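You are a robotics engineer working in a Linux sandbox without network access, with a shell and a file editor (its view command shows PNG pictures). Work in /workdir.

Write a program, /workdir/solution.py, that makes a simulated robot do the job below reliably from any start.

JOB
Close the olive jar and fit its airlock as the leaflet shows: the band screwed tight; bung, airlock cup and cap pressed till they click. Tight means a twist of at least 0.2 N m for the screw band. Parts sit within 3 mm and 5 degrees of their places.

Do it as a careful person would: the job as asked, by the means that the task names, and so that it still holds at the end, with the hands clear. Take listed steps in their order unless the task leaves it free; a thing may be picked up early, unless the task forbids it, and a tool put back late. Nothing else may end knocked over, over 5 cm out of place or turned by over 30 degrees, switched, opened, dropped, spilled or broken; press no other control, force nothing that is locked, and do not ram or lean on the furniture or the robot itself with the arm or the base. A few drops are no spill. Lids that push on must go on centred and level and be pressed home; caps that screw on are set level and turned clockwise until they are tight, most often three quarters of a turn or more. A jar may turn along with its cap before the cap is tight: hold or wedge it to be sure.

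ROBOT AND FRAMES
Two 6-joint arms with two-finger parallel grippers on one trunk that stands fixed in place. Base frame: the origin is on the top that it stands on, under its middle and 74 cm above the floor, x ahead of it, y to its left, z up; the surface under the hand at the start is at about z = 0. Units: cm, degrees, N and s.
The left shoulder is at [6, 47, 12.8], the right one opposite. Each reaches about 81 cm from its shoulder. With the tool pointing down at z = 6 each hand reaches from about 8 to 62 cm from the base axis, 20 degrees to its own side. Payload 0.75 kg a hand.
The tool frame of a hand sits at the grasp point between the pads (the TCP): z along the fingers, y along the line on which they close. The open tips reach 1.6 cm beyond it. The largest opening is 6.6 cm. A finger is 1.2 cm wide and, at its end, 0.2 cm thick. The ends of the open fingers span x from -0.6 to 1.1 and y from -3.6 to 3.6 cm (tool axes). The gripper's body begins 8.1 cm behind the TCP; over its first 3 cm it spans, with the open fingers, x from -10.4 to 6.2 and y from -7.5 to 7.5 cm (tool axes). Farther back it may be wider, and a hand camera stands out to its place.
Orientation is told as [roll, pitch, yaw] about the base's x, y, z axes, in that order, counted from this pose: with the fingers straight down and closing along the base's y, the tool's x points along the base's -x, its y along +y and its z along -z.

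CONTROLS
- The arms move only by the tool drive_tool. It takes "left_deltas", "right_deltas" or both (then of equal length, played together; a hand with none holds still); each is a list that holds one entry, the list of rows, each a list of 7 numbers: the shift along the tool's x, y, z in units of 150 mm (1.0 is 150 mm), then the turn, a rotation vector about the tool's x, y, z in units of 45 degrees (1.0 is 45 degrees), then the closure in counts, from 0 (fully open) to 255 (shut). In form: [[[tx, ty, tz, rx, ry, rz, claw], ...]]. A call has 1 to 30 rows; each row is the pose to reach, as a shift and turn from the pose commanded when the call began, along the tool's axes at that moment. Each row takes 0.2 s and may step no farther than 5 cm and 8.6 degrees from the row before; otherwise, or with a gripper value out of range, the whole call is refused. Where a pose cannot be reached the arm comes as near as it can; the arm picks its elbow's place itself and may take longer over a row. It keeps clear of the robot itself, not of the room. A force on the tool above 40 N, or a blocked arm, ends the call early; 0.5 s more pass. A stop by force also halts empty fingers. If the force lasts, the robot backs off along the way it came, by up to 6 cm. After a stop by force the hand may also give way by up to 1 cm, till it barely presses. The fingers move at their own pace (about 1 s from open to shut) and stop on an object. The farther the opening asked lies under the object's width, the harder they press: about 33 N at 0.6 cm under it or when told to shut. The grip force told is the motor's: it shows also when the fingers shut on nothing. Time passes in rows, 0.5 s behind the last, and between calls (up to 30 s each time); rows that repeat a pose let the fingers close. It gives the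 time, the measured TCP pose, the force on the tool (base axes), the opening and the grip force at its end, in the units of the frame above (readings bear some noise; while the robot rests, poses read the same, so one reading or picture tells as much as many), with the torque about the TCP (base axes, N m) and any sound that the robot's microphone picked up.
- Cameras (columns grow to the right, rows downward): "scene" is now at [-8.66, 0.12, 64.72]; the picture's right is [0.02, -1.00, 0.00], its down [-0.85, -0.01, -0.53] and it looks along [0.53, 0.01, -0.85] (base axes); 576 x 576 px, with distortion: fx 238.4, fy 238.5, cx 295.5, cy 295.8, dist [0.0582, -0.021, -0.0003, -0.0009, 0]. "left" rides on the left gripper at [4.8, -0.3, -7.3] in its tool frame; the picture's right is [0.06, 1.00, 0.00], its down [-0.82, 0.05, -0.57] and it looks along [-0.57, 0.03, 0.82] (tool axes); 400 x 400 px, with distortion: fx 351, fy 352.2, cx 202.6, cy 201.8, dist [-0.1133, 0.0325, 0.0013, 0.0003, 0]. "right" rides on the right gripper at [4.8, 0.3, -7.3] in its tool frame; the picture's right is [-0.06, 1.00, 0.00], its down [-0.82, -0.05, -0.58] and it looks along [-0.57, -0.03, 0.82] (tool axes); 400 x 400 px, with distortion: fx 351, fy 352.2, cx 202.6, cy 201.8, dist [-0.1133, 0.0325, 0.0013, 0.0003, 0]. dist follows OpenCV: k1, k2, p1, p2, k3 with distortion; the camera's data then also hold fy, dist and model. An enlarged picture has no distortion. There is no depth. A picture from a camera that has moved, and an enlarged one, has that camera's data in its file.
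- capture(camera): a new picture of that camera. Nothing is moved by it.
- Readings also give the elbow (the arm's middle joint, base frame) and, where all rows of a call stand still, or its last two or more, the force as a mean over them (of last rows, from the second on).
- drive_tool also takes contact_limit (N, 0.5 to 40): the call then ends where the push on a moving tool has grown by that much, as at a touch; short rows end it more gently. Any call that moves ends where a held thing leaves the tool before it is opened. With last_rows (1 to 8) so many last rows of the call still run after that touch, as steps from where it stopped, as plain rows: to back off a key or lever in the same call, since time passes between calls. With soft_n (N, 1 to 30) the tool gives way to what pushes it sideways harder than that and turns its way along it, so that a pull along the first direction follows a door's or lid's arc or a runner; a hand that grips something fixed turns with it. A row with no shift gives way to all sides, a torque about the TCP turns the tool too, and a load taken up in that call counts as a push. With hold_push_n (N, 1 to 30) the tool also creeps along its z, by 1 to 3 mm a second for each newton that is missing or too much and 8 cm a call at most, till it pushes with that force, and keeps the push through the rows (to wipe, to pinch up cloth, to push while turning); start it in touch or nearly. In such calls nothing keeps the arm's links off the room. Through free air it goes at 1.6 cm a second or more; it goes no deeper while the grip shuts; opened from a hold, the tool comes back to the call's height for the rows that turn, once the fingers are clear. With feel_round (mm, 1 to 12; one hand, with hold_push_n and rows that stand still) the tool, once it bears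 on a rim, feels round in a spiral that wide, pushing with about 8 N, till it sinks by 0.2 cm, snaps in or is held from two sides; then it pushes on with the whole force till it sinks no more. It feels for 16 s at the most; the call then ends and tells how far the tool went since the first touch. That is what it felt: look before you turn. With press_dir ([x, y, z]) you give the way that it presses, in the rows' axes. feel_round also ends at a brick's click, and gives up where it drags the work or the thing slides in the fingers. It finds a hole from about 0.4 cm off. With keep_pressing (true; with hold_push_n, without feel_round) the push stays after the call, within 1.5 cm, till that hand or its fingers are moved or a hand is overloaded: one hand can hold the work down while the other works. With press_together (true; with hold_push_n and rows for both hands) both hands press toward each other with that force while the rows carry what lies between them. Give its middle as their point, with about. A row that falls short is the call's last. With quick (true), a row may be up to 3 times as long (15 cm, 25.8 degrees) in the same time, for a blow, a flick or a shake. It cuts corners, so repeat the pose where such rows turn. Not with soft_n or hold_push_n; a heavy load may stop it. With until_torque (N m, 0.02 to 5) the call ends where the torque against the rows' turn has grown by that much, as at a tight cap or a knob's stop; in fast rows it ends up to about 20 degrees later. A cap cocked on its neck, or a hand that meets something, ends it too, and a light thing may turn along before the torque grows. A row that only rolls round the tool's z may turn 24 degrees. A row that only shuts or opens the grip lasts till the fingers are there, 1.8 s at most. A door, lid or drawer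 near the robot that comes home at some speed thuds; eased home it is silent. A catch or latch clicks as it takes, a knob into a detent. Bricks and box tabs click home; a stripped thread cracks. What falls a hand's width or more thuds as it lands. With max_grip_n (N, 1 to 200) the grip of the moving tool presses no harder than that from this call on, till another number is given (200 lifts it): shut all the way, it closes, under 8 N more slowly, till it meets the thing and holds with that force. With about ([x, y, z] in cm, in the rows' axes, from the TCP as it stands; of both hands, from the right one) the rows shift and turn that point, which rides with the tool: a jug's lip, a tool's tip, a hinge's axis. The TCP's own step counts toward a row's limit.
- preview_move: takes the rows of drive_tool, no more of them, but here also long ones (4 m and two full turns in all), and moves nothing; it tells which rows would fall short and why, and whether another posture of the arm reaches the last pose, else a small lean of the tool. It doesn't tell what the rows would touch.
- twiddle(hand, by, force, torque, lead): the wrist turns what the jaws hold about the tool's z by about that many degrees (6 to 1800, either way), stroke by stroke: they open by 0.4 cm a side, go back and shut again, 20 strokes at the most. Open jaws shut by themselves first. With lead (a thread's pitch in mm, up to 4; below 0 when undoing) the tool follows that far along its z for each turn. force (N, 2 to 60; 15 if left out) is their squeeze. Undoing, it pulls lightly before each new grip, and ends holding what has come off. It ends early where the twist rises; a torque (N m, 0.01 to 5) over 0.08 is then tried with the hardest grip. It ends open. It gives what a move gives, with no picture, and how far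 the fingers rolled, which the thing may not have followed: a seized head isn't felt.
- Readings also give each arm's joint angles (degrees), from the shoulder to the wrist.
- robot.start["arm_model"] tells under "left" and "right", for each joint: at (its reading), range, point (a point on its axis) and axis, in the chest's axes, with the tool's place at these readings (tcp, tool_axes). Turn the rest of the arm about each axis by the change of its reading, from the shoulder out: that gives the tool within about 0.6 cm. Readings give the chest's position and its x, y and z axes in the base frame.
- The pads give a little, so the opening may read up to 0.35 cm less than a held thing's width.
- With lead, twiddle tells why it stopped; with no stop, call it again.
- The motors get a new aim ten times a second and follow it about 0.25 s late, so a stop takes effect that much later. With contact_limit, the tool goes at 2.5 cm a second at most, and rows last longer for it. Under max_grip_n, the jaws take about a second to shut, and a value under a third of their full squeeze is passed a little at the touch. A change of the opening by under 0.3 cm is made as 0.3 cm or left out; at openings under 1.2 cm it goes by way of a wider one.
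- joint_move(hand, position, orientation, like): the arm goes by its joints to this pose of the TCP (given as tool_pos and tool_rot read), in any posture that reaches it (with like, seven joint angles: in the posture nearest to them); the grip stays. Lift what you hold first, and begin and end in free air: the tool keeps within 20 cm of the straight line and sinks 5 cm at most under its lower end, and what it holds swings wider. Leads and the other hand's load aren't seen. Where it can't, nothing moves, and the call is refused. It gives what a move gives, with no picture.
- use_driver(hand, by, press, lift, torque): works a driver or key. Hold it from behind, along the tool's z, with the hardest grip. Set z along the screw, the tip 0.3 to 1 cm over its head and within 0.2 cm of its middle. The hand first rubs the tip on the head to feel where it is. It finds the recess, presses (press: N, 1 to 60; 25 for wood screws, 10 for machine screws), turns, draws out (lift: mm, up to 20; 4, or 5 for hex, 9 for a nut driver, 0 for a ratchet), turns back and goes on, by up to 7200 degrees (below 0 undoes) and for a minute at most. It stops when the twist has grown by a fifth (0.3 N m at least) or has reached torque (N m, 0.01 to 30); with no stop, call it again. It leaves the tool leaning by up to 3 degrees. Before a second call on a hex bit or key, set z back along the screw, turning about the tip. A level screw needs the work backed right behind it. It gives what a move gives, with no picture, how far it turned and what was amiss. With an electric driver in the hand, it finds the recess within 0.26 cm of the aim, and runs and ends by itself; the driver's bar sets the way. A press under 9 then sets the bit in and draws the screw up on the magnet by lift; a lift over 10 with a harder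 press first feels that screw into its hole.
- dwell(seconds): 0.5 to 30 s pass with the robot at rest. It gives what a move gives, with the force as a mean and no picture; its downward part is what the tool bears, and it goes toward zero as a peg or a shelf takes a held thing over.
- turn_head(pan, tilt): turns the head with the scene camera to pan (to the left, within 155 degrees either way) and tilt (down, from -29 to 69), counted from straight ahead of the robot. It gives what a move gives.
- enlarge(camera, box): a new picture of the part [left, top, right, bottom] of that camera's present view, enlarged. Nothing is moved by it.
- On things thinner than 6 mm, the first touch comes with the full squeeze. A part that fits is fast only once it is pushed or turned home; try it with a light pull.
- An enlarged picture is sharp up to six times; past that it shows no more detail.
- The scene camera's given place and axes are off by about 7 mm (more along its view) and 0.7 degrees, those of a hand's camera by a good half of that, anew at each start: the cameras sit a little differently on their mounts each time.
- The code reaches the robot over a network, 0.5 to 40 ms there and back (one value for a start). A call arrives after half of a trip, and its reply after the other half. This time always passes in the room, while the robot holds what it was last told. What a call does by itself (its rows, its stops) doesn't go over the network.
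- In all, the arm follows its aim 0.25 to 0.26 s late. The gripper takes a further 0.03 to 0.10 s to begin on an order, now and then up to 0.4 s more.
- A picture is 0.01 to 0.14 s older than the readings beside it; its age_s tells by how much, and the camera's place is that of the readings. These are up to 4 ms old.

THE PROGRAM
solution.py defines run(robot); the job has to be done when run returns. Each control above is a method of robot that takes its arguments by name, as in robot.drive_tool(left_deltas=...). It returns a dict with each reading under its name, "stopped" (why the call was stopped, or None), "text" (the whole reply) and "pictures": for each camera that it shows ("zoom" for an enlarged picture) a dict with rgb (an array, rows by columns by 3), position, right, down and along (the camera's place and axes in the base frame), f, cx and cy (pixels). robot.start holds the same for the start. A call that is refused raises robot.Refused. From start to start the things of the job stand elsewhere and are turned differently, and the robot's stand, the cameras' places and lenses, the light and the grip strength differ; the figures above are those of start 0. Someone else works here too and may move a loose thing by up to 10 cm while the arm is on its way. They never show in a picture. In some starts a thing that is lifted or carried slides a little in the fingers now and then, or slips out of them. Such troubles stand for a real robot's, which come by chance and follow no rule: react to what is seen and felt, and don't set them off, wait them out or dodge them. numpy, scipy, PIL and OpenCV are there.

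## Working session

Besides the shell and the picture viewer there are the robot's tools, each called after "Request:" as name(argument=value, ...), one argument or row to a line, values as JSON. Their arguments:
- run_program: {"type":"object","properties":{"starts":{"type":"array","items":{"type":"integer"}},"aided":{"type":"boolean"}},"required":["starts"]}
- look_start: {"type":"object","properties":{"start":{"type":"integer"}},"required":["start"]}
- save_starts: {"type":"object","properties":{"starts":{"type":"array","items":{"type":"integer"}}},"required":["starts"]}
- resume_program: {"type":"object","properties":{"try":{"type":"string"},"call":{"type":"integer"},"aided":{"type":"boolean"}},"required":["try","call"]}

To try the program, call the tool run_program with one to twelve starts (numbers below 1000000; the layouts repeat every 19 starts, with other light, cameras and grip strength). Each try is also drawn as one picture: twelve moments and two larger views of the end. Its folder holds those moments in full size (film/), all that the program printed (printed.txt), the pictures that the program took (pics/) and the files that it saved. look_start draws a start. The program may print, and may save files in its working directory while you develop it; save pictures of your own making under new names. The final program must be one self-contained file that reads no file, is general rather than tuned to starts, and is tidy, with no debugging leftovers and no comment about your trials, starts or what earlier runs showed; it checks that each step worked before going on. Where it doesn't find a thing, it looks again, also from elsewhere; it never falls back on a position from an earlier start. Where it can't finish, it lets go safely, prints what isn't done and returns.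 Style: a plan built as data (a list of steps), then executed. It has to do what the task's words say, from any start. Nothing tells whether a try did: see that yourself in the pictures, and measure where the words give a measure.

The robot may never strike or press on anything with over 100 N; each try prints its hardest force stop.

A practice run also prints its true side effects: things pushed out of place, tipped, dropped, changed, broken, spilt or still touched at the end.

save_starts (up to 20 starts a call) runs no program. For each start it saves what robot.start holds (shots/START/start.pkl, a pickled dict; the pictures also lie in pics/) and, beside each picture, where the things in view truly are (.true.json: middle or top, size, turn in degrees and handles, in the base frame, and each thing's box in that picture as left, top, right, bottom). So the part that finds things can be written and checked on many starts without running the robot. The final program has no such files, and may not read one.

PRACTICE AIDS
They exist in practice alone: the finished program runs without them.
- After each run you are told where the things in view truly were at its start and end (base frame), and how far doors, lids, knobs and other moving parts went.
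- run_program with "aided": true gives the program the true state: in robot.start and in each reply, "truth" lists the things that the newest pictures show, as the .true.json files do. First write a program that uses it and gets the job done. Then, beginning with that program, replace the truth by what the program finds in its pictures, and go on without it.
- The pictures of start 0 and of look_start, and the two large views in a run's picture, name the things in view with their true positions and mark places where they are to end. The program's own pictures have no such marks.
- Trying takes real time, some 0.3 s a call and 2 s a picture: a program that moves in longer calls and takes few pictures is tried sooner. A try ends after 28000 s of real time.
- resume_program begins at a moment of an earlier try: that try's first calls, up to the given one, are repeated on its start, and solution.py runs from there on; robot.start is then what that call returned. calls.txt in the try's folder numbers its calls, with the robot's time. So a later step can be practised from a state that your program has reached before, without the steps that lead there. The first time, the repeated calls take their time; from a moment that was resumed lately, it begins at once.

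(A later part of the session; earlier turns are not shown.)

```bash
cd /workdir; cat src/e_arm.py src/f_room.py src/g_plan.py
```

```text
# ---------------------------------------------------------------- the arms

TOOL_DOWN = np.diag([-1.0, 1.0, -1.0])
UPPER_ARM, FOREARM, HAND_LENGTH, WRIST_REACH = np.array([6.0, 0.0, 30.0]), 30.0, 20.0, 60.3
JOINT_LOW = np.array([-173.0, -102.0, 20.0, -173.0, 5.0, -173.0])
JOINT_HIGH = np.array([173.0, 68.0, 172.0, 173.0, 124.0, 173.0])
JOINT_SLACK = np.array([1.1, 2.8, 1.7, 1.5, 1.5, 1.5])
JOINT_STIFFNESS = np.array([43.0, 265.0, 227.0, 10.0, 37.0, 10.0])
FULL_OPENING = 6.6


class Trouble(Exception):
    """Something did not go as it should."""


def tool_axes(azimuth, tilt):
    """Fingers down, leaning by tilt towards the azimuth; they close across it, the camera trails."""
    return turn((0, 0, azimuth)) @ turn((0, -tilt, 0)) @ TOOL_DOWN


def frame_round(pixels, size, least):
    """A square box inside the picture that holds the pixels."""
    low, high = np.clip(pixels.min(0), 0, size), np.clip(pixels.max(0), 0, size)
    side = int(np.clip((high - low).max(), least, size.min()))
    corner = np.clip((low + high - side) / 2, 0, size - side).astype(int)
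    return [int(v) for v in (*corner, *(corner + side))]


class Arm:
    """Kinematics of one arm; lean is how the tool truly stands against its reading, in the arm's plane."""

    def __init__(self, side, shoulder):
        self.side, self.shoulder = side, np.array(shoulder, float)
        self.sense = -1.0 if side == "left" else 1.0
        self.lean = np.zeros(3)

    def plane(self, pos):
        return turn((0, 0, bearing(pos - self.shoulder)))

    def lean_at(self, pos):
        return turn(self.plane(pos) @ self.lean)

    def chain(self, q):
        """Elbow, wrist, TCP, tool axes and the six joint axes."""
        waist = turn((0, 0, self.sense * q[0]))
        elbow = self.shoulder + waist @ turn((0, q[1], 0)) @ UPPER_ARM
        forearm = waist @ turn((0, q[1] + q[2], 0)) @ turn((0, 0, self.sense * q[3]))
        wrist = elbow + FOREARM * forearm[:, 2]
        axes = forearm @ turn((0, q[4], 0)) @ turn((0, 0, self.sense * q[5]))
        hinges = [self.sense * UP, waist[:, 1], waist[:, 1], self.sense * forearm[:, 2], forearm[:, 1],
                  self.sense * axes[:, 2]]
        tcp = wrist + HAND_LENGTH * axes[:, 2]
        return elbow, wrist, tcp, self.lean_at(tcp) @ axes, np.array(hinges)

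    def forward(self, q):
        return self.chain(q)[2:4]

    def jacobian(self, q):
        """Shift (cm) and turn (degrees) of the TCP for a degree of each joint."""
        elbow, wrist, tcp, _, hinges = self.chain(q)
        pivots = np.array([self.shoulder, self.shoulder, elbow, wrist, wrist, wrist])
        return np.column_stack([np.radians(np.cross(hinges, tcp - pivots)), hinges]).T

    def inverse(self, pos, axes, spare=0.0):
        """Joint angles with the elbow up, or None unless the pose is in reach with so many cm to spare."""
        axes = self.lean_at(pos).T @ axes
        reach = pos - HAND_LENGTH * axes[:, 2] - self.shoulder
        upper, distance = np.linalg.norm(UPPER_ARM), np.linalg.norm(reach)
        if not 5.0 < distance < WRIST_REACH - spare:
            return None
        crook = angle(UP, UPPER_ARM)
        bend = np.degrees(np.arccos((distance ** 2 - upper ** 2 - FOREARM ** 2) / (2 * upper * FOREARM)))
        lift = np.degrees(np.arccos((distance ** 2 + upper ** 2 - FOREARM ** 2) / (2 * upper * distance)))
        q = [self.sense * bearing(reach), angle(UP, reach) - lift - crook, bend + crook]
        rest = (turn((0, 0, bearing(reach))) @ turn((0, q[1] + q[2], 0))).T @ axes
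        q += [self.sense * bearing(rest[:, 2]), angle(UP, rest[:, 2]), self.sense * bearing(rest[2] * (-1, 1, 0))]
        q = np.array(q)
        return q if np.all((q >= JOINT_LOW + 3 * spare) & (q <= JOINT_HIGH - 3 * spare)) else None

    def reaching(self, pos, axes, spare=2.0):
        """The pose with the tool tilted outwards or inwards as little as the arm needs to get there."""
        for tilt in sorted(range(-30, 64, 3), key=abs):
            tilted = turn(-tilt * self.plane(pos)[:, 1]) @ axes
            if self.inverse(pos, tilted, spare) is not None:
                return pos, tilted
        return pos, axes


def line(start, goal, step):
    """Poses along the straight way between two poses."""
    shift, rotation = goal[0] - start[0], turn_vector(goal[1] @ start[1].T)
    count = int(max(np.linalg.norm(shift) / step, np.linalg.norm(rotation) / min(7.0, 5 * step))) + 1
    return [(start[0] + shift * k / count, turn(rotation * k / count) @ start[1]) for k in range(1, count + 1)]


class Hand(Arm):
    """One arm with its gripper and camera; load is what it holds, in the tool's frame."""

    def __init__(self, link, side):
        start = link.robot.start
        super().__init__(side, np.add(start["arm_model"][side]["point"][1], start["chest position"]))
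        self.link, self.claw, self.load = link, 0.0, None
        self.strain = np.zeros(6)
        self.camera = View(start["pictures"][side])
        self.camera.eye = (self.camera.eye - self.pos) @ self.axes
        self.camera.axes = self.axes.T @ self.camera.axes
        self.mount = np.zeros(3)

    def reading(self, name):
        return self.link.state[f"{self.side}_{name}"]

    @property
    def pos(self):
        return np.array(self.reading("tool_pos"), float)

    @property
    def read_axes(self):
        return Rotation.from_euler("xyz", self.reading("tool_rot"), degrees=True).as_matrix() @ TOOL_DOWN

    @property
    def axes(self):
        return self.lean_at(self.pos) @ self.read_axes

    @property
    def pose(self):
        return self.pos, self.axes

    @property
    def joints(self):
        return np.delete(np.array(self.reading("joint angles"), float), 2)

    @property
    def opening(self):
        return float(self.reading("grip_width"))

    @property
    def held(self):
        return self.load and self.load.moved(self.pos, self.axes, np.zeros(3))

    @held.setter
    def held(self, body):
        self.load = body and body.moved(-self.pos, self.axes.T, self.pos)

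    # -- moving

    def play(self, poses, **options):
        """Run through poses, told against the present reading; gives the last reply."""
        poses = [(self.pos, self.read_axes)] + [(pos, self.lean_at(pos).T @ axes) for pos, axes in poses]
        for first in range(0, len(poses) - 1, 30):
            pos, axes = poses[first]
            rows = [[*(axes.T @ (p - pos) / 15.0), *(turn_vector(axes.T @ a) / 45.0), self.claw]
                    for p, a in poses[first + 1:first + 31]]
            reply = self.link.call("drive_tool", **{self.side + "_deltas": [np.array(rows).tolist()]}, **options)
            if reply["stopped"]:
                self.strain[:] = 0.0
                if not {"contact_limit", "until_torque"} & set(options):
                    raise Trouble(f"the {self.side} arm {reply['stopped']}")
                break
        return reply

    def shift(self, shift, step=1.5, **options):
        return self.play(line(self.pose, (self.pos + shift, self.axes), step), **options)

    def stroke(self, pos, axes):
        """Come down on a pose with every joint sliding the same way each time, so that friction repeats."""
        q = self.inverse(pos, axes)
        jacobian = self.jacobian(self.joints if q is None else q)
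        way = np.where(np.linalg.lstsq(jacobian, np.r_[-UP, 0, 0, 0], rcond=1e-3)[0] < -0.5, -1.0, 1.0)
        way[1] = 1.0
        way[3] = -1.0 if jacobian[:3, 0] @ jacobian[:3, 3] > 0 else 1.0
        back = -jacobian @ (way * JOINT_SLACK)
        high = (pos + flat(back[:3]) + max(back[2], 2.0) * UP, turn(back[3:]) @ axes)
        self.play(line(self.pose, high, 2.5) + [high] + line(high, (pos, axes), 0.8))

    def settle(self, pos, axes, within):
        """Stroke until the reading is that near to the pose, sideways."""
        for _ in range(6):
            self.stroke(pos, axes)
            if np.linalg.norm(flat(pos - self.pos)) < within and abs(pos[2] - self.pos[2]) < 0.5:
                break
            within *= 1.15

    def bear_down(self, depth, force=0.0):
        """Go straight down, then wind up the soft joints just so that they push straight down with a force."""
        goal = (self.pos - depth * UP, self.axes)
        q = self.inverse(*goal)
        q = self.joints if q is None else q
        torque = np.degrees(self.jacobian(q)[2]) / 100.0 * -force
        aim = q + np.degrees(torque / JOINT_STIFFNESS)
        reply = self.play(line(self.pose, goal, 0.35) + line(goal, self.forward(aim), 0.5))
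        self.strain += aim - self.joints
        return reply

    def ease(self):
        """Take back what the command has gone beyond the touch."""
        pos, axes = self.forward(self.joints - self.strain)
        self.strain[:] = 0.0
        self.play(line(self.pose, (pos + 0.3 * UP, axes), 0.8))

    def grip(self, opening, force=200.0):
        self.claw = float(np.clip(255.0 * (1 - opening / FULL_OPENING), 0, 255))
        self.play([self.pose] * 2, max_grip_n=force)

    # -- looking

    def fingers(self):
        return Fingers(self.pos, self.axes, self.opening)

    def view(self, points=None):
        """A picture from the hand, enlarged round the given points."""
        box = None
        if points is not None:
            box = frame_round(self.camera.project((points - self.pos) @ self.axes - self.mount), self.camera.size, 100)
        view = View(self.link.picture(self.side, box), self.camera.white)
        lean = self.lean_at(self.pos)
        view.eye = self.pos + lean @ (view.eye - self.pos) + self.axes @ self.mount
        view.axes = lean @ view.axes
        view.fingers = self.fingers().shadows(view)
        return view

    def calibrate(self):
        """Learn the camera's colour cast from the table, and its true place from the open fingers."""
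        view = self.view()
        self.camera.white = view.white = table_white(view)
        found = fit(view, self.fingers(), 1.8, 2.5, 0.5)
        if found.support > 0.6:
            self.mount -= (found.pos - self.pos) @ self.axes

    def level(self, body):
        """Learn the tool's lean from a body that is known to stand or lie level; gives the body set right."""
        true_axis = body.rest()[0]
        correction = swing(body.axis, true_axis)
        self.lean += correction @ self.plane(self.pos)
        return body.moved(0.0, turn(correction), self.pos)


class Link:
    """The robot, with its latest readings."""

    def __init__(self, robot):
        self.robot, self.state = robot, dict(robot.start)
        self.hands = [Hand(self, side) for side in ("left", "right")]

    def call(self, name, **arguments):
        reply = getattr(self.robot, name)(**arguments)
        self.state.update(reply)
        return reply

    def picture(self, camera, box=None):
        if box is None:
            return self.call("capture", camera=camera)["pictures"][camera]
        return self.call("enlarge", camera=camera, box=box)["pictures"]["zoom"]


# ---------------------------------------------------------------- the room

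def block(*spans):
    """Points that fill a box."""
    lines = [np.linspace(low, high, int((high - low) / 3.0) + 2) for low, high in spans]
    return np.stack(np.meshgrid(*lines), -1).reshape(-1, 3)


GRIPPER_BODY = np.vstack([block((-3.5, 3.5), (-7.5, 7.5), (-13.5, -8.1)), block((-10.4, -4), (-2.5, 2.5), (-13, -8.1)),
                          block((3, 6.4), (-1.6, 1.6), (-11, -6.5)), block((-3, 3), (-3.5, 3.5), (-23, -15))])
SAFE = 2.2


class Room:
    """What stands on the table; obstacles are upright columns, as rows of x, y, radius and top."""

    def __init__(self, hands):
        self.things, self.fixtures, self.stack_top = {}, np.zeros((0, 4)), 16.5
        self.robot = np.array([(0, 0, 6, 3), (0, 0, 2.8, 70)]
                              + [(*hand.shoulder[:2], *size) for hand in hands for size in ((10, 2), (5.5, 18))])

    def columns(self, without=None):
        rows = []
        for name, body in self.things.items():
            if name == without:
                continue
            if name == "jar":
                rows += [(*body.pos[:2], *size) for size in ((5.75, 12.5), (4.6, 14.2), (3.0, self.stack_top))]
            else:
                low, high = body.span
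                top = high - low if abs(body.axis[2]) > 0.7 else 2 * body.radius
                rows += [(*body.at(z)[:2], body.radius, top) for z in (low + 0.5, (low + high) / 2, high - 0.5)]
        return np.vstack([self.robot, self.fixtures, np.reshape(rows, (-1, 4))])

    def gaps(self, points, without=None):
        """The distance from each point to the nearest obstacle."""
        columns = self.columns(without)
        aside = np.linalg.norm(points[:, None, :2] - columns[:, :2], axis=2) - columns[:, 2]
        above = points[:, 2:] - columns[:, 3]
        return np.where((aside > 0) & (above > 0), np.hypot(aside, above), np.maximum(aside, above)).min(1)

    def clearance(self, hand, pose, opening=FULL_OPENING, target=None, load=None, sag=0.0):
        """How freely the arm stands at a pose, SAFE being just enough; the fingers may touch the target."""
        q = hand.inverse(*pose)
        if q is None:
            return -np.inf
        elbow, wrist = hand.chain(q)[:2]
        pose = (pose[0] - sag * UP, pose[1])
        body = pose[0] + GRIPPER_BODY @ pose[1].T
        fingers = Fingers(*pose, opening)
        ends = [fingers.corner(side, x, 1, back) for side in (1, -1) for x in (1, -1) for back in (0, 1.5, 3, 5, 7)]
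        if load is not None:
            ends += list(pose[0] + load.hull() @ pose[1].T)
        return min(self.gaps(body).min(), 2 * body[:, 2].min() - 0.6, self.gaps(np.array(ends), target).min() + 1.5,
                   self.gaps(np.linspace(elbow, wrist, 8)).min() - 3.5)

    def route(self, hand, goal):
        """A free way for the hand: up, over by its joints, and down."""
        def freedom(poses, sag=0.0):
            return min(self.clearance(hand, pose, hand.opening, load=hand.load, sag=sag) for pose in poses)

        best, most = None, -np.inf
        for level in (10.0, 16.0, 22.0, 27.0, 32.0, 37.0):
            ends = [hand.reaching(pos + max(level - pos[2], 0.0) * UP, axes) for pos, axes in (hand.pose, goal)]
            first, last = (hand.inverse(*end) for end in ends)
            if first is None or last is None:
                continue
            steps = int(np.abs(last - first).max() / 1.5) + 2
            over = [ends[0]] + thinned([hand.forward(q) for q in np.linspace(first, last, steps)]) + [ends[1]]
            up, down = line(hand.pose, ends[0], 3.0), line(ends[1], goal, 3.0)
            free = min(freedom(over, 3.5), freedom(up[len(up) > 1:] + down))
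            if free > most:
                best, most = up + over + down, free
            if most > SAFE:
                break
        if most < 0.0:
            raise Trouble(f"there is no free way for the {hand.side} arm")
        return best


def thinned(poses):
    """As few of the poses as the robot's longest step allows."""
    kept = [poses[0]]
    for pose, following in zip(poses[1:], poses[2:]):
        if np.linalg.norm(following[0] - kept[-1][0]) > 4.2 or np.linalg.norm(turn_vector(following[1] @ kept[-1][1].T)) > 8:
            kept.append(pose)
    return kept[1:] + poses[-1:]


# ---------------------------------------------------------------- the plan

@dataclass(frozen=True)
class Part:
    """How a part is held and where it belongs."""
    seat: float                 # height of its foot above the jar's when it is home
    entry: float                # the same where it first meets what lies below
    sits_on: tuple              # what the camera aims by
    pinch: float                # where the pads take it, above its foot
    width: float                # how wide it is there
    force: float                # the grip
    push: float = 0.0           # the push with which it is set in
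    proud: float = 0.3          # how high it may still stand when it is let go
    aside: float = 0.0          # the pinch's distance from its axis
    bite: float = 0.4           # how far the finger tips pass the pinch
    look: tuple = (1.6, 0.0)    # how far above its entry and how far back it waits for a close look
    pitches: tuple = (15, 20, 25, 30, 10, 5, 0)     # angles between its axis and the tool, the best first

    def pose(self, body, axes, clear=0.0):
        """The TCP's pose for holding the body, raised by clear."""
        pinch = body.at(self.pinch) + self.aside * axes[:, 1]
        return pinch - (FINGER_TIP - self.bite) * axes[:, 2] + clear * UP, axes


PARTS = {
    "weight": Part(13.08, 16.5, ("jar",), 1.9, 1.8, 15.0, proud=0.6, pitches=(5, 10, 15, 0)),
    "seal": Part(15.9, 16.5, ("jar",), 0.75, 0.7, 8.0, push=6.0, proud=0.5, aside=2.24),
    "lid": Part(16.1, 16.7, ("seal",), 1.65, 2.58, 20.0, push=6.0),
    "band": Part(15.27, 16.9, ("seal", "lid"), 0.85, 6.0, 20.0, proud=1.2),
    "bung": Part(17.1, 18.3, ("lid", "band"), 1.9, 2.8, 6.0, push=6.0, proud=1.0),
    "cup": Part(17.9, 19.7, ("band", "bung"), 2.45, 3.6, 15.0, push=4.0, proud=1.2, bite=0.8, look=(0.6, 2.0), pitches=(55, 60)),
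    "float": Part(20.35, 24.9, ("bung", "cup"), 3.1, 2.2, 8.0),
    "cap": Part(23.98, 24.9, ("bung", "cup"), 0.8, 4.18, 8.0, push=4.0, proud=0.8),
}

PLAN = [("put", "weight"), ("put", "seal"), ("put", "lid"), ("put", "band"), ("screw", "band"),
        ("put", "bung"), ("press", "bung"), ("put", "cup"), ("press", "cup"), ("put", "float"),
        ("put", "cap"), ("press", "cap")]
```

```bash
cd /workdir; cat src/h_job.py; cat dev/dbg.py dev/mk.sh dev/e7.py dev/e9.py dev/e10.py
```

```text
# ---------------------------------------------------------------- the job

def backed(pose, distance):
    """The pose drawn back along the line of sight of the hand's camera."""
    return pose[0] - distance * pose[1] @ (-0.57, 0.0, 0.82), pose[1]


class Job:
    def __init__(self, robot):
        self.link = Link(robot)
        self.hands = self.link.hands
        self.room = Room(self.hands)

    # -- choosing hands and grasps

    def grasp(self, hand, name, body, pitch, rise, target):
        """The best tool axes for holding the part at a pitch where the body is, or None."""
        part, best, most = PARTS[name], None, -np.inf
        upright = body.axis[2] > 0.7
        first = bearing(body.pos - hand.shoulder) if upright else bearing(body.axis)
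        for azimuth in first + np.arange(-180, 180, 15):
            axes = body.frame() @ tool_axes(azimuth, pitch)
            poses = [part.pose(body, axes, clear) for clear in (0.0, rise / 2, rise)]
            if abs(axes[2, 1]) > 0.05 or any(hand.inverse(*pose, spare=2.0) is None for pose in poses[::-2]):
                continue
            joints = [hand.inverse(*poses[0])]
            free = min(self.room.clearance(hand, pose, min(part.width + 2.2, FULL_OPENING), target) for pose in poses)
            merit = min(free, 4.0) - 0.005 * abs(joints[0][5]) - 0.02 * abs(joints[0][3])
            if free > SAFE and merit > most:
                best, most = axes, merit
        return best

    def seat(self, name):
        return Body(((name, 0.0),), self.room.things["jar"].at(PARTS[name].seat))

    def ways_to_seat(self, name):
        """Hands, pitches and tool axes with which the part can be set in its place, the best first."""
        part, seat = PARTS[name], self.seat(name)
        for pitch in part.pitches:
            for hand in sorted(self.hands, key=lambda h: np.linalg.norm(h.shoulder - seat.pos)):
                axes = self.grasp(hand, name, seat, pitch, part.entry - part.seat + 2.5, "jar")
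                if axes is not None:
                    yield hand, pitch, axes

    def way_to_take(self, hand, name, body, pitch):
        return self.grasp(hand, name, body, pitch, 5.0, name)

    # -- single moves

    def travel(self, hand, goal):
        for other in self.hands:
            if other is not hand:
                self.park(other)
        high = hand.reaching(goal[0] + 2.0 * UP, goal[1])
        hand.play(self.room.route(hand, high) + line(high, (goal[0], high[1]), 0.8))

    def park(self, hand):
        home = hand.shoulder * (1, 1, 0) + (22.0, 4.0 * hand.sense, 32.0)
        if np.linalg.norm(hand.pos - home) > 4.0:
            hand.play(self.room.route(hand, (home, tool_axes(bearing(home - hand.shoulder), 0))))

    def sight(self, hand, body, reach, lean):
        """Measure a body that stands near where it is expected, and what the hand holds, in one picture."""
        held = [hand.held] if hand.load else []
        view = hand.view(np.vstack([spread(body.hull(), 0.8 * reach + 0.2)] + [spread(h.hull(), 0.5) for h in held]))
        if held:
            hand.held = held[0] = self.confirm(fit(view, held[0], 0.7, 0.5, 3.0))
        return hand.level(self.confirm(fit(view, body, reach, 0.8 * reach, lean, held)))

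    @staticmethod
    def confirm(body):
        if body.support < 0.4:
            raise Trouble(f"the {body.parts[-1][0]} is not where it was expected")
        return body

    def take(self, hand, name, axes):
        part, body = PARTS[name], self.room.things[name]
        rise = body.hull()[:, 2].max() - body.at(part.pinch)[2] + part.bite + 0.7
        hand.claw = 255.0 * max(1 - (part.width + 2.2) / FULL_OPENING, 0.0)
        self.travel(hand, backed(part.pose(body, axes, rise), 5.0))
        for reach, lean in ((2.5, 3.0), (1.0, 1.0), (0.6, 0.5), (0.6, 0.5), (0.6, 0.5)):
            body = self.sight(hand, body, reach, lean)
            if body.axis[2] < 0.7:
                axes = turn((0, 0, bearing(body.axis) - bearing(self.room.things[name].axis))) @ axes
            self.room.things[name] = body
            goal = part.pose(body, axes)
            if reach < 2 and np.linalg.norm(flat(goal[0] - hand.pos)) < 0.13 and np.linalg.norm(turn_vector(axes @ hand.axes.T)) < 2:
                break
            hand.stroke(*part.pose(body, axes, rise))
        hand.shift(goal[0] + 0.15 * UP - hand.pos, 0.6)
        hand.held = body
        hand.grip(0.0, part.force)
        del self.room.things[name]
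        hand.shift(5.0 * UP)
        hand.held = self.confirm(fit(hand.view(spread(hand.held.hull(), 0.9)), hand.held, 1.0, 0.8, 4.0))
        return body.pos[2]

    @staticmethod
    def carrying(hand, body, axes, clear=0.0):
        """The pose near the given axes that brings the held part to where the body is, raised by clear."""
        axes = turn(swing(axes @ hand.load.axis, body.axis)) @ axes
        return body.pos - axes @ hand.load.pos + clear * UP, axes

    def stack(self, name):
        jar = self.room.things["jar"]
        return Body(tuple((n, PARTS[n].seat if n in PARTS else 0.0) for n in PARTS[name].sits_on), jar.pos)

    def align(self, hand, name, axes):
        """Bring the held part right over its seat; gives how far down it has to go."""
        part, stack = PARTS[name], self.stack(name)
        self.travel(hand, backed(self.carrying(hand, stack, axes, self.room.stack_top + 1.5), 4.5))
        for reach, lean in ((2.5, 0.05 if part.sits_on == ("jar",) else 0.7), (0.8, 0.05), (0.4, 0.05), (0.4, 0.05)):
            before = stack.at(part.entry)
            stack = self.sight(hand, stack, reach, lean)
            self.room.things["jar"].pos = stack.pos
            steady = reach < 2 and np.linalg.norm(flat(stack.at(part.entry) - before)) < 0.1
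            if steady:
                break
            hand.settle(*backed(self.carrying(hand, stack, axes, part.entry + part.look[0]), part.look[1]), 0.2)
        hand.settle(*self.carrying(hand, stack, axes, part.entry + 0.7), 0.05)
        return hand.held.pos[2] - stack.at(part.seat)[2]

    def let_go(self, hand, name, by):
        hand.load = None
        hand.grip(min(hand.opening + by, FULL_OPENING))

    # -- the steps

    def free_spots(self, name):
        """Ways to lay the part on the table as it lies now, clear of everything, the roomiest first."""
        body = self.room.things[name]
        grid = block((10, 46), (-36, 36), (0, 0))[::2] + body.middle[2] * UP
        gaps = self.room.gaps(flat(grid), name)
        merit = np.minimum(gaps, 12.0) - 0.04 * np.linalg.norm(grid - body.middle, axis=1)
        for spot in grid[[i for i in np.argsort(-merit) if gaps[i] > 7.0]]:
            for yaw in range(0, 360, 360 if abs(body.axis[2]) > 0.7 else 45):
                yield body.moved(spot - body.middle, turn((0, 0, yaw)))

    def relay(self, name):
        """Move the part to where it can be taken with a grasp that seats it."""
        body = self.room.things[name]
        pitches = [base + tilt for tilt in (0, 15, -15, 30, -30) for base in ((0,) if abs(body.axis[2]) > 0.7 else (90, -90))]
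        givers = [(hand, pitch, self.way_to_take(hand, name, body, pitch)) for pitch in pitches for hand in self.hands]
        givers = [giver for giver in givers if giver[2] is not None]
        for taker, taker_pitch, _ in self.ways_to_seat(name) if givers else ():
            for spot in self.free_spots(name):
                if self.way_to_take(taker, name, spot, taker_pitch) is None:
                    continue
                for hand, pitch, axes in givers:
                    spot_axes = self.way_to_take(hand, name, spot, pitch)
                    if spot_axes is not None:
                        level = self.take(hand, name, axes)
                        return self.set_down(hand, name, spot.moved((level - spot.pos[2]) * UP), spot_axes)
        raise Trouble(f"no hand can bring the {name} within reach")

    def set_down(self, hand, name, spot, axes):
        pos, axes = self.carrying(hand, spot, axes)
        self.travel(hand, (pos + 4.0 * UP, axes))
        hand.settle(pos + 1.5 * UP, axes, 0.5)
        for _ in range(2):
            hand.shift((pos[2] - 0.8 - hand.pos[2]) * UP, 0.3, contact_limit=8.0)
            if hand.pos[2] < pos[2] + 0.7:
                break
        self.room.things[name] = replace(hand.held, axis=spot.axis)
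        self.let_go(hand, name, 2.2)
        hand.shift(6.0 * UP)

    def fetch(self, name):
        """Take the part with a grasp that can seat it; gives the hand and its axes at the seat."""
        for _ in range(3):
            for hand, pitch, seat_axes in self.ways_to_seat(name):
                axes = self.way_to_take(hand, name, self.room.things[name], pitch)
                if axes is not None:
                    self.take(hand, name, axes)
                    return hand, seat_axes
            self.relay(name)
        raise Trouble(f"no grasp can seat the {name}")

import pickle, sys, time, traceback
np.set_printoptions(precision=2, suppress=True, linewidth=160)
LOG=open('log.txt','w'); SAVED=[]; CTX={'tag':'','link':None,'n':0}
def pr(*a): print(f"[{CTX['n']} {CTX['link'].state['t'] if CTX['link'] else 0:.0f}]",*a,file=LOG,flush=True)
KEY={'olive jar':'jar','stoneware weight':'weight','rubber seal':'seal','lid with a hole':'lid','airlock float':'float','screw band':'band','rubber bung':'bung','airlock cup':'cup','airlock cap':'cap','airlock holder':'holder','leaflet':'leaflet'}
def plain(v): return dict(vars(v)) if hasattr(v,'pos') else [plain(x) for x in v] if isinstance(v,(list,tuple)) and v and hasattr(v[0],'pos') else v
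def keep(tag,view,**kw): SAVED.append(dict(tag=tag,n=CTX['n'],view=dict(vars(view)),**{k:plain(v) for k,v in kw.items()}))
def dump(): pickle.dump(SAVED,open('saved.pkl','wb'))
def show(h,tag=''):
    s=h.link.state
    pr(tag,'p',h.pos,'F',h.reading('contact_force'),s.get(h.side+'_mean force'),'M',h.reading('moment'),'w',h.opening,h.reading('grasp_force'))
_fit=fit
def fit(view,model,reach,depth,lean,others=()):
    out=_fit(view,model,reach,depth,lean,others); name='+'.join(n for n,_ in model.parts) if hasattr(model,'parts') else 'fingers'
    keep(name,view,guess=model,body=out,others=list(others),args=(reach,depth,lean))
    pr(f'  fit#{len(SAVED)-1}',name,'moved',out.middle-model.middle,'turn',swing(model.axis,out.axis) if hasattr(model,'parts') else '','at',out.pos,f'sup {out.support:.2f}', f'fill {fill(view,out,others):.2f}' if hasattr(model,'parts') else '', f'rel {others[0].pos-out.at(others[0].pos[2]-out.pos[2])}' if others else '')
    return out
_call=Link.call
def call(self,name,**a):
    CTX['link']=self; CTX['n']+=1
    r=_call(self,name,**a)
    if r.get('stopped'): pr('STOP',r['stopped'])
    if name not in('capture','enlarge'):
        lines=[l for l in r['text'].split('\n') if not l.startswith(('left_','right_','t:','chest','head','stopped in')) and l.strip() and 'joints allow' not in l]
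        if lines: pr('TEXT',' | '.join(lines)[:400])
    if 'truth' in r and name in('capture','enlarge'):
        T={KEY[t['name']]:t for t in r['truth']}; CTX.setdefault('T',{}).update(T); J=CTX['T'].get('jar')
        if J:
            near=[f"{k} {np.array(t['centre'])-flat(J['centre'])} tilt {t['tilt']}"+(f" yaw {t['yaw']}" if k=='band' else '') for k,t in T.items() if t['centre'][2]>10 and k!='leaflet']
            if 'jar' in T and T['jar']['centre']+[T['jar']['yaw'],T['jar']['tilt']]!=CTX.get('J'): CTX['J']=T['jar']['centre']+[T['jar']['yaw'],T['jar']['tilt']]; near.append(f"JAR {CTX['J']}")
            near=[x for x in near if x not in CTX.get('near',[])]; CTX['near']=CTX.get('near',[])[-12:]+near
            if near: pr('   TRUE','; '.join(near))
    return r
Link.call=call
def traced(cls,*names):
    for n in names:
        def wrap_(f,n=n):
            def g(self,*a,**k):
                pr(n,*[x.side if isinstance(x,Hand) else x for x in a if isinstance(x,(str,int,float,Hand))])
                return f(self,*a,**k)
            return g
        if hasattr(cls,n): setattr(cls,n,wrap_(getattr(cls,n)))
traced(Job,'take','align','fetch','let_go','relay','put','screw','press','survey','find','recover','set_down','check')
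def from_truth(job,things):
    T={KEY[t['name']]:t for t in things}; cols=[]
    for n,t in T.items():
        c=np.array(t['centre'],float)
        if n=='leaflet':
            for a in np.arange(-21,21.1,3):
                for b in np.arange(-9,9.1,3): cols.append((*(c+a*heading(t['yaw'])+b*heading(t['yaw']+90))[:2],2,26.5*(1-abs(b)/9.65)))
        elif n=='holder': cols+=[(c[0],c[1]+d,3.4,2.2) for d in(-1.5,1.5)]
        elif n=='cup' and t['tilt']>45: ax=heading(t['yaw']+CUPSIGN); job.room.things[n]=Body(((n,0.),),c-3.5*ax,ax)
        else: job.room.things[n]=Body(((n,0.),),flat(c))
    job.room.fixtures=np.array(cols)
CUPSIGN=-90
def resumed(robot):
    if 'arm_model' not in robot.start:
        robot.start['arm_model']={'left':{'point':[0,[6,47,0]]},'right':{'point':[0,[6,-47,0]]}}
    if len(robot.start.get('pictures',()))<3:
        robot.start['pictures']={s:robot.capture(camera=s)['pictures'][s] for s in('left','right','scene')}
    return robot
#!/bin/bash
cd /workdir; cat src/[a-y]_*.py dev/dbg.py "${@/#/dev/}" > solution.py; python3 -m py_compile solution.py
def check(job,h,name,others=()):
    b=job.seat(name); v=h.view(spread(b.hull(),1.2)); g=fit(v,b,1.0,1.2,4); pr('CHECK',name,g.pos-b.pos,swing(UP,g.axis)); return g
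def put(job,name):
    for k in range(4):
        try: return put1(job,name)
        except Trouble as e:
            pr('TROUBLE',e)
            for h in job.hands: h.load=None; h.grip(6.6); job.park(h)
            T=job.link.call('capture',camera='scene')['truth']; J=job.room.things['jar']
            from_truth(job,[t for t in T if t['centre'][2]<10 or t['name']=='leaflet']); job.room.things['jar']=J
def put1(job,name):
    part=PARTS[name]; h,axes=job.fetch(name); pr('load',h.load.pos,h.load.axis,'lean',h.lean,'w',h.opening)
    for k in range(3):
        depth=job.align(h,name,axes); p0=h.pos; pr(f'depth {depth:.2f} miss',h.held.pos-job.seat(name).pos)
        if name=='band': h.bear_down(depth-0.4)
        elif name=='float': h.bear_down(depth-2.3)
        else: h.bear_down(depth+0.1,part.push)
        pr('went',h.pos-p0,'short',round(depth+(h.pos-p0)[2],2)); show(h)
        h.ease()
        v=h.view(spread(h.held.hull(),1.2)); g=h.held=fit(v,h.held,0.7,0.5,5); pr('PROUD',g.pos-job.seat(name).pos,swing(UP,g.axis))
        if name in('float','seal') or g.pos[2]-job.seat(name).pos[2]<part.proud: break
        h.shift(UP*3)
    return h
def tap(job,h,name,opening,forces):
    R=h.axes; top=job.seat(name).at(SHAPES[name].height); p=top-1.6*R[:,2]
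    h.shift(UP*3.5); h.grip(opening); h.settle(p+UP*1.5,R,.15); g=check(job,h,name); p=p+flat(g.at(SHAPES[name].height)-top)
    for F in forces:
        h.settle(p+UP*1.5,R,.1); p0=h.pos; h.bear_down(p0[2]-p[2]+.2,F); show(h,f'pressed {F}'); pr('went',h.pos-p0); h.ease()
    h.settle(p+UP*2.5,R,.3); return check(job,h,name)
def screw(job):
    name='band'; part=PARTS[name]; b=job.seat(name).moved(UP*0.6)
    h=min(job.hands,key=lambda h:np.linalg.norm(h.shoulder-b.pos)); az=bearing(b.pos-h.shoulder); R=tool_axes(az,0)
    h.claw=0; job.travel(h,part.pose(b,R,6))
    for reach,lean in((2.5,2),(.8,1),(.5,1)):
        b=job.sight(h,b,reach,lean); h.settle(*part.pose(b,R,2.2),.1)
    R=tool_axes(az+150,0); h.play(line(h.pose,(h.pos,tool_axes(az+75,0)),3)); h.play(line(h.pose,(h.pos,R),3)); h.settle(*part.pose(b,R,2.2),.1)
    b=job.sight(h,b,.8,1); h.settle(*part.pose(b,R,2.2),.06); h.bear_down(h.pos[2]-part.pose(b,R)[0][2]); h.grip(0,30); show(h,'gripped'); h.bear_down(0,5)
    for k in range(10):
        p,R=h.pose; r=h.play([(p-UP*.4*a/360,turn((0,0,-a))@R) for a in (6,12,18,24,30)],until_torque=.35); show(h,f'turn {30*k+30} q6 {h.joints[5]}'); h.view(spread(b.hull(),.5)) if k%3==0 else 0
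        if r['stopped']: break
    h.ease(); h.grip(6.6); h.shift(UP*4); check(job,h,name)
    for k in range(2):
        R=tool_axes(az,0); h.play(line(h.pose,(h.pos,R),3)); b=job.sight(h,b,1.5,1); h.settle(*part.pose(b,R,2.2),.1);  b=job.sight(h,b,.8,1); h.settle(*part.pose(b,R,2.2),.06); h.bear_down(h.pos[2]-part.pose(b,R)[0][2])
        r=job.link.call('twiddle',hand=h.side,by=400,force=25,torque=.35,lead=4); pr(r['text'][:50]); show(h,'twiddled'); h.claw=0; h.grip(6.6); h.shift(UP*4); check(job,h,name)
def run(robot):
    job=Job(robot); from_truth(job,robot.start['truth'])
    try:
        for h in job.hands: job.park(h); h.calibrate()
        h=put(job,'weight'); job.let_go(h,'',0.6); h.shift(UP*7,1); check(job,h,'weight')
        h=put(job,'seal'); job.let_go(h,'',0.8); tap(job,h,'seal',4.2,[12]); job.room.stack_top=16.7
        h=put(job,'lid'); job.let_go(h,'',1.0); h.shift(UP*2.5); h.settle(*backed(h.pose,2),.5); check(job,h,'lid'); job.room.stack_top=18.3
        h=put(job,'band'); job.let_go(h,'',1.0); h.shift(UP*2.5); h.settle(*backed(h.pose,2),.5); check(job,h,'band')
        screw(job)
        h=put(job,'bung'); job.let_go(h,'',1.0); tap(job,h,'bung',1.7,[10,20,30]); job.room.stack_top=19.7
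        h=put(job,'cup'); job.let_go(h,'',1.5); h.shift(UP*2.5); h.settle(*backed(h.pose,2),.5); check(job,h,'cup')
    except Exception: pr(traceback.format_exc())
    finally: dump()
def check(job,h,name,others=()):
    b=job.seat(name); v=h.view(spread(b.hull(),1.2)); g=fit(v,b,1.0,1.2,4); pr('CHECK',name,g.pos-b.pos,swing(UP,g.axis)); return g
def put(job,name):
    for k in range(4):
        try: return put1(job,name)
        except Trouble as e:
            pr('TROUBLE',e)
            for h in job.hands: h.load=None; h.grip(6.6); job.park(h)
            T=job.link.call('capture',camera='scene')['truth']; J=job.room.things['jar']
            from_truth(job,[t for t in T if t['centre'][2]<10 or t['name']=='leaflet']); job.room.things['jar']=J
def put1(job,name):
    part=PARTS[name]; h,axes=job.fetch(name); pr('load',h.load.pos,h.load.axis,'lean',h.lean,'w',h.opening)
    for k in range(3):
        depth=job.align(h,name,axes); p0=h.pos; pr(f'depth {depth:.2f} miss',h.held.pos-job.seat(name).pos)
        if name=='band': h.bear_down(depth-0.4)
        elif name=='float': h.bear_down(depth-2.3)
        else: h.bear_down(depth+0.1,part.push)
        pr('went',h.pos-p0,'short',round(depth+(h.pos-p0)[2],2)); show(h)
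        h.ease()
        v=h.view(spread(h.held.hull(),1.2)); g=h.held=fit(v,h.held,0.7,0.5,5); pr('PROUD',g.pos-job.seat(name).pos,swing(UP,g.axis))
        if name in('float','seal') or g.pos[2]-job.seat(name).pos[2]<part.proud: break
        h.shift(UP*3)
    return h
def tap(job,h,name,opening,forces):
    R=h.axes; top=job.seat(name).at(SHAPES[name].height); p=top-1.6*R[:,2]
    h.shift(UP*3.5); h.grip(opening); h.settle(p+UP*1.5,R,.15); g=check(job,h,name); p=p+flat(g.at(SHAPES[name].height)-top)
    for F in forces:
        h.settle(p+UP*1.5,R,.1); p0=h.pos; r=h.bear_down(p0[2]-p[2]+.2,F); show(h,f'pressed {F}'); pr('went',h.pos-p0); h.ease()
        if 'snap' in r['text']: break
    h.settle(p+UP*2.5,R,.3); return check(job,h,name)

def looks(job,h,name,tilts,back,up):
    b=job.seat(name)
    for tilt in tilts:
        R=tool_axes(bearing(b.pos-h.shoulder),tilt); job.travel(h,backed((b.middle+UP*up,R),back)); check(job,h,name)

def run(robot):
    job=Job(resumed(robot)); L,R_=job.hands
    try:
        R_.shift(UP*4); R_.grip(6.6); L.lean[:2]=(-.25,1.2); R_.lean[:2]=(5.2,-.3); job.room.stack_top=19.7
        job.park(R_)
        from_truth(job,[t for t in job.link.call('capture',camera='scene')['truth'] if t['centre'][2]<10 or t['name']=='leaflet'])
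        for h in job.hands: h.calibrate()
        h=put1(job,'cup'); job.let_go(h,'',1.5); h.shift(UP*1); h.shift(backed(h.pose,5)[0]-h.pos); job.room.stack_top=25
        h=R_; b=job.seat('cup'); R=tool_axes(bearing(b.pos-h.shoulder),15); job.travel(h,backed((b.at(10),R),3))
        b=job.sight(h,b,2,2); job.room.things['jar'].pos=b.at(-17.9); h.settle(b.at(10),R,.3)
        tap(job,h,'cup',3.15,[6,10,14,18,22,26])
        h=put1(job,'float'); job.let_go(h,'',.4); h.shift(UP*4); h.settle(*h.pose,.5); check(job,h,'float'); looks(job,h,'float',(0,),3,7)
        h=put1(job,'cap'); job.let_go(h,'',1.0); tap(job,h,'cap',2.5,[6,10,14,18,22,26]); job.room.stack_top=25.5; looks(job,h,'cap',(45,),5,3)
    except Exception: pr(traceback.format_exc())
    finally: dump()
def overlook(hand,target):
    way=flat(target-hand.shoulder); d=np.linalg.norm(way); radial=np.clip(d-2,22,42)
    tilt=np.degrees(np.arctan2(d-radial+5,35))-23
    return hand.reaching(flat(hand.shoulder)+radial*unit(way)+30*UP,tool_axes(bearing(way),tilt))
def run(robot):
    job=Job(robot)
    try:
        for h in job.hands: job.park(h)
        v=View(job.link.picture('scene')); keep('scene',v)
        for y in (22,-22):
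            box=frame_round(v.project(np.array([[24,y,0.]])),v.size,200); keep('tile',View(job.link.picture('scene',box)))
        from_truth(job,robot.start['truth']); J=job.room.things['jar'].pos
        t=J+unit(flat(J-v.eye))*14; h=min(job.hands,key=lambda h:np.linalg.norm(h.shoulder-t))
        h.calibrate(); job.travel(h,overlook(h,t)); keep('hand',h.view())
    except Exception: pr(traceback.format_exc())
    finally: dump()
```

View /workdir/start0/pics/000_scene.png

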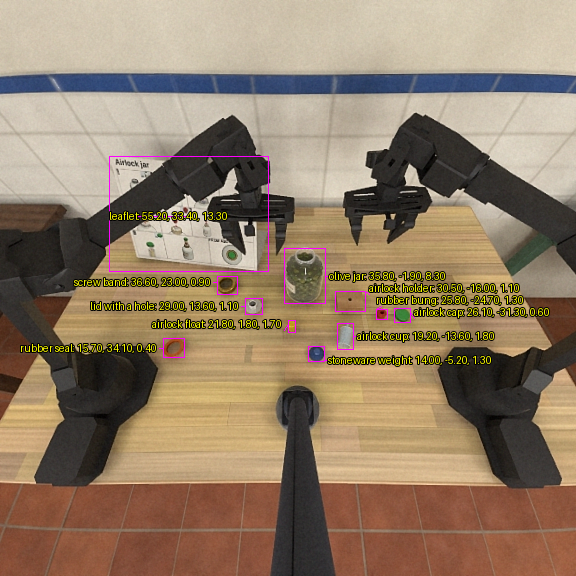

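```bash
cd /workdir; ls runs/021_start0 runs/020_start8 shots/0 shots/0/pics; cat dev/sh.py dev/mont.py dev/t14.py dev/t16.py; cd dev; time OMP_NUM_THREADS=1 python3 t15.py 021
```

```text
runs/020_start8:
calls.txt
film
film.png
log.txt
pics
printed.txt
saved.pkl
solution.py

runs/021_start0:
calls.txt
film
film.png
log.txt
pics
printed.txt
saved.pkl
solution.py

shots/0:
pics
start.pkl

shots/0/pics:
000_left.json
000_left.png
000_left.true.json
000_right.json
000_right.png
000_right.true.json
000_scene.json
000_scene.png
000_scene.true.json
"""sh.py [run] n n n ... : show fits"""
from env import *
a=sys.argv[1:]; raw='-r' in a; a=[x for x in a if x!='-r']; size=400; d=None
if a[0].startswith('s='): size=int(a.pop(0)[2:])
if a[0].startswith('r'): d=glob.glob(f'/workdir/runs/{int(a.pop(0)[1:]):03d}_*')[0]
S=load(d); ims=[];lab=[]
for i in map(int,a):
    s=S[i]; v=s['view']; ms=([s['body']] if 'body' in s else [])+s.get('others',[])
    k=2 if size>450 else 1
    ims.append(v.rgb if raw else draw(v,ms,k=k,others=s.get('others',[]))); lab.append(f"{i} {s['tag']} {ms[0].support if ms else 0:.2f}")
mont(ims,min(len(ims),1600//size),size,labels=lab)
import cv2,numpy as np
def mont(ims,cols,size=None,path='/workdir/m1.png',labels=None,rgb=True):
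    out=[]
    for i,im in enumerate(ims):
        im=np.ascontiguousarray(im[...,::-1] if rgb else im).astype(np.uint8)
        if size: im=cv2.resize(im,(size,size),interpolation=cv2.INTER_AREA if size<im.shape[0] else cv2.INTER_CUBIC)
        if labels: cv2.putText(im,str(labels[i]),(4,16),0,0.5,(0,0,0),3); cv2.putText(im,str(labels[i]),(4,16),0,0.5,(255,255,255),1)
        out.append(im)
    while len(out)%cols: out.append(np.zeros_like(out[0]))
    cv2.imwrite(path,np.vstack([np.hstack(out[i:i+cols]) for i in range(0,len(out),cols)]))
from env import *
ims=[]
for s in map(int,sys.argv[1:]):
    S=load(f'/workdir/runs/021_start{s}'); v0=[x['view'] for x in S if x['tag']=='scene'][0]; w=table_white(v0)
    for x in S:
        if x['tag'] in('scene','tile','hand'):
            v=x['view']
            if x['tag']!='hand': v.white=w
            c=Chart(v); im=np.clip(np.exp(c.logs)-6,0,255).astype(np.uint8); im[~c.wood]=im[~c.wood]*.5+np.array([0,0,127]); im[c.bulk]=im[c.bulk]*.7+np.array([76,0,0])
            ims.append(im[::-1,::-1])
im=np.vstack([np.hstack(ims[i:i+4]) for i in range(0,len(ims),4)]); cv2.imwrite('/workdir/m1.png',cv2.resize(im[...,::-1],None,fx=.75,fy=.75,interpolation=cv2.INTER_AREA))
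from env import *
ims=[]
for s,k,n in ((0,2,'cup'),(5,2,'cup'),(7,2,'cup'),(8,1,'cup'),(0,2,'jar'),(7,1,'jar'),(9,1,'jar'),(11,2,'jar')):
    S=[x for x in load(f'/workdir/runs/021_start{s}') if x['tag'] in('scene','tile')]; v=S[k]['view']; v.white=table_white(S[0]['view']); c=Chart(v)
    if n=='jar':
        SHAPES['glass']=Shape(((0,0),(5.3,0),(5.75,.5),(5.75,11.3),(4.9,12.9),(2.6,14.2),(2.6,16.5),(0,16.5)),(-0.13,0.1,-1.6))
        b=Body((('glass',0.),),flat(truth(s)['jar']['centre']))
    else: b=c.part(n)
    ims.append(crop(v,b,draw(v,[b],k=3),3,1.2))
mont(ims,4,400)
0 43s L [-0.66  2.09] len 42 yaw -0 jar [-29.4   43.06] jar2 [-1.74  0.25] H2 0.9
     weight[1:0.87,2:0.89] seal[1:0.99] lid[1:0.99,2:0.62!!e29.2 sl133,3:0.53!!e30.0 sl133] band[1:0.98] bung[2:1.00] cup[1:0.64!!e31.5 sl90,2:0.60] float[1:1.00,2:1.00] cap[2:1.00]
1 47s L [-0.98  1.67] len 42 yaw 0 jar [-22.04  35.17] jar1 [-2.18 -0.43] H2 1.4 H3 19.6
     weight[1:0.97,3:0.92!!e3.5 sl0] seal[1:0.99] lid[1:1.00,2:0.54!!e71.6 sl133] band[1:0.99] bung[1:1.00,2:1.00] cup[2:0.91,3:0.63!!e46.9 sl0] float[2:0.97] cap[1:0.91,2:0.91,3:1.00!!e3.6 sl90]
10 41s L [0.84 1.65] len 42 yaw -2 jar [-12.05  45.13] jar2 [0.12 0.22] H2 0.6
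     weight[1:0.92,3:0.93] seal[2:0.98,3:0.99] lid[2:0.99] band[1:0.98] bung[2:1.00] cup[2:0.80] float[2:0.93] cap[2:1.00]
11 50s L [66.12 20.44] len 42 yaw -99 jar [-19.92  47.21] jar2 [ 0.9  -0.61] H2 1.3
     weight[2:0.90] seal[1:0.99] lid[1:0.99,2:0.51!!e34.5 sl0,3:0.91!!e2.4 sl0] band[1:0.72,2:0.73,3:0.97] bung[2:1.00] cup[1:0.48!!e17.2 sl90,2:0.85,3:0.83] float[2:0.89] cap[2:0.95]
2 54s L [-0.28  1.09] len 42 yaw 1 jar [-23.73  44.05] jar2 [-0.8  -0.43] H2 0.8
     weight[1:0.81] seal[1:0.98] lid[1:0.93,2:0.93,3:0.97] band[1:0.99] bung[2:1.00,3:1.00] cup[1:0.92,2:0.50!!e20.5 sl90,3:0.46!!e70.4 sl90] float[2:0.97] cap[2:0.93]
3 41s L [0.05 1.87] len 42 yaw 0 jar [-22.01  39.85] jar1 [-1.04  0.17] H2 0.4
     weight[1:0.89] seal[1:0.99] lid[1:1.00,2:0.74!!e30.5 sl133] band[1:0.99] bung[2:1.00] cup[1:0.63!!e61.7 sl90,2:0.92] float[1:1.00,2:0.99] cap[2:1.00]
4 40s L [1.29 2.31] len 42 yaw -1 jar [-18.28 -49.39] jar1 [-1.65  0.82] H2 0.8
     weight[1:0.92] seal[1:0.97] lid[1:0.81,3:0.99] band[1:0.96] bung[2:1.00] cup[1:0.54!!e27.7 sl90,2:0.89] float[2:0.95] cap[2:0.94]
5 51s L [1.63 0.5 ] len 42 yaw 0 jar [-8.82 33.99] jar1 [1.09 0.12] H2 0.8 H3 1.8
     weight[1:0.93,3:0.96!!e2.3 sl0] seal[1:0.99] lid[2:0.98,3:0.95] band[1:0.99] bung[2:1.00,3:0.99] cup[2:0.72] float[2:1.00] cap[2:1.00,3:1.00]
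6 54s L [0.95 0.95] len 42 yaw 0 jar [-16.01  37.9 ] jar1 [0.32 0.17] H2 0.2 H3 1.6
     weight[1:0.98] seal[1:0.99] lid[1:0.99,3:0.55!!e30.7 sl133] band[1:0.97] bung[1:0.97] cup[2:0.82,3:0.81!!e3.8 sl90] float[2:0.97,3:0.97!!e2.4 sl90] cap[1:0.99,2:0.99,3:0.98]
7 36s L [0.25 2.19] len 46 yaw -0 jar [-32.95  36.44] jar1 [-3.23 -0.49] H2 0.6
     weight[1:0.81] seal[1:0.99] lid[1:0.89,3:0.69!!e23.7 sl0] band[1:0.98] bung[2:1.00] cup[2:0.74] float[2:1.00!!e0.6 sl90] cap[1:1.00,2:1.00]
8 55s L [67.99 19.5 ] len 52 yaw -88 jar [-21.52  47.98] H1 87.4 jar2 [-0.57 -0.17] H2 0.4
     weight[1:0.87,2:0.96!!e0.6 sl127] seal[1:1.00,2:1.00,3:0.89!!e2.3 sl0] lid[1:0.99,2:0.61!!e40.2 sl133,3:0.53!!e50.1 sl133] band[1:0.97] bung[2:1.00] cup[1:0.76!!e1.7 sl90,2:0.82,3:0.73!!e2.2 sl90] float[2:1.00] cap[2:0.99]
9 45s L [0.15 4.07] len 43 yaw 0 jar [-2.48  0.66] jar1 [-2.6   0.38] H2 1.4
     weight[1:0.88] seal[1:0.95] lid[1:0.97] band[1:0.98] bung[1:1.00,3:0.93] cup[2:0.81,3:0.53!!e38.2 sl90] float[1:0.99,2:0.96] cap[2:0.98]
real	4m42.714s
user	9m15.889s
sys	0m0.426s
```

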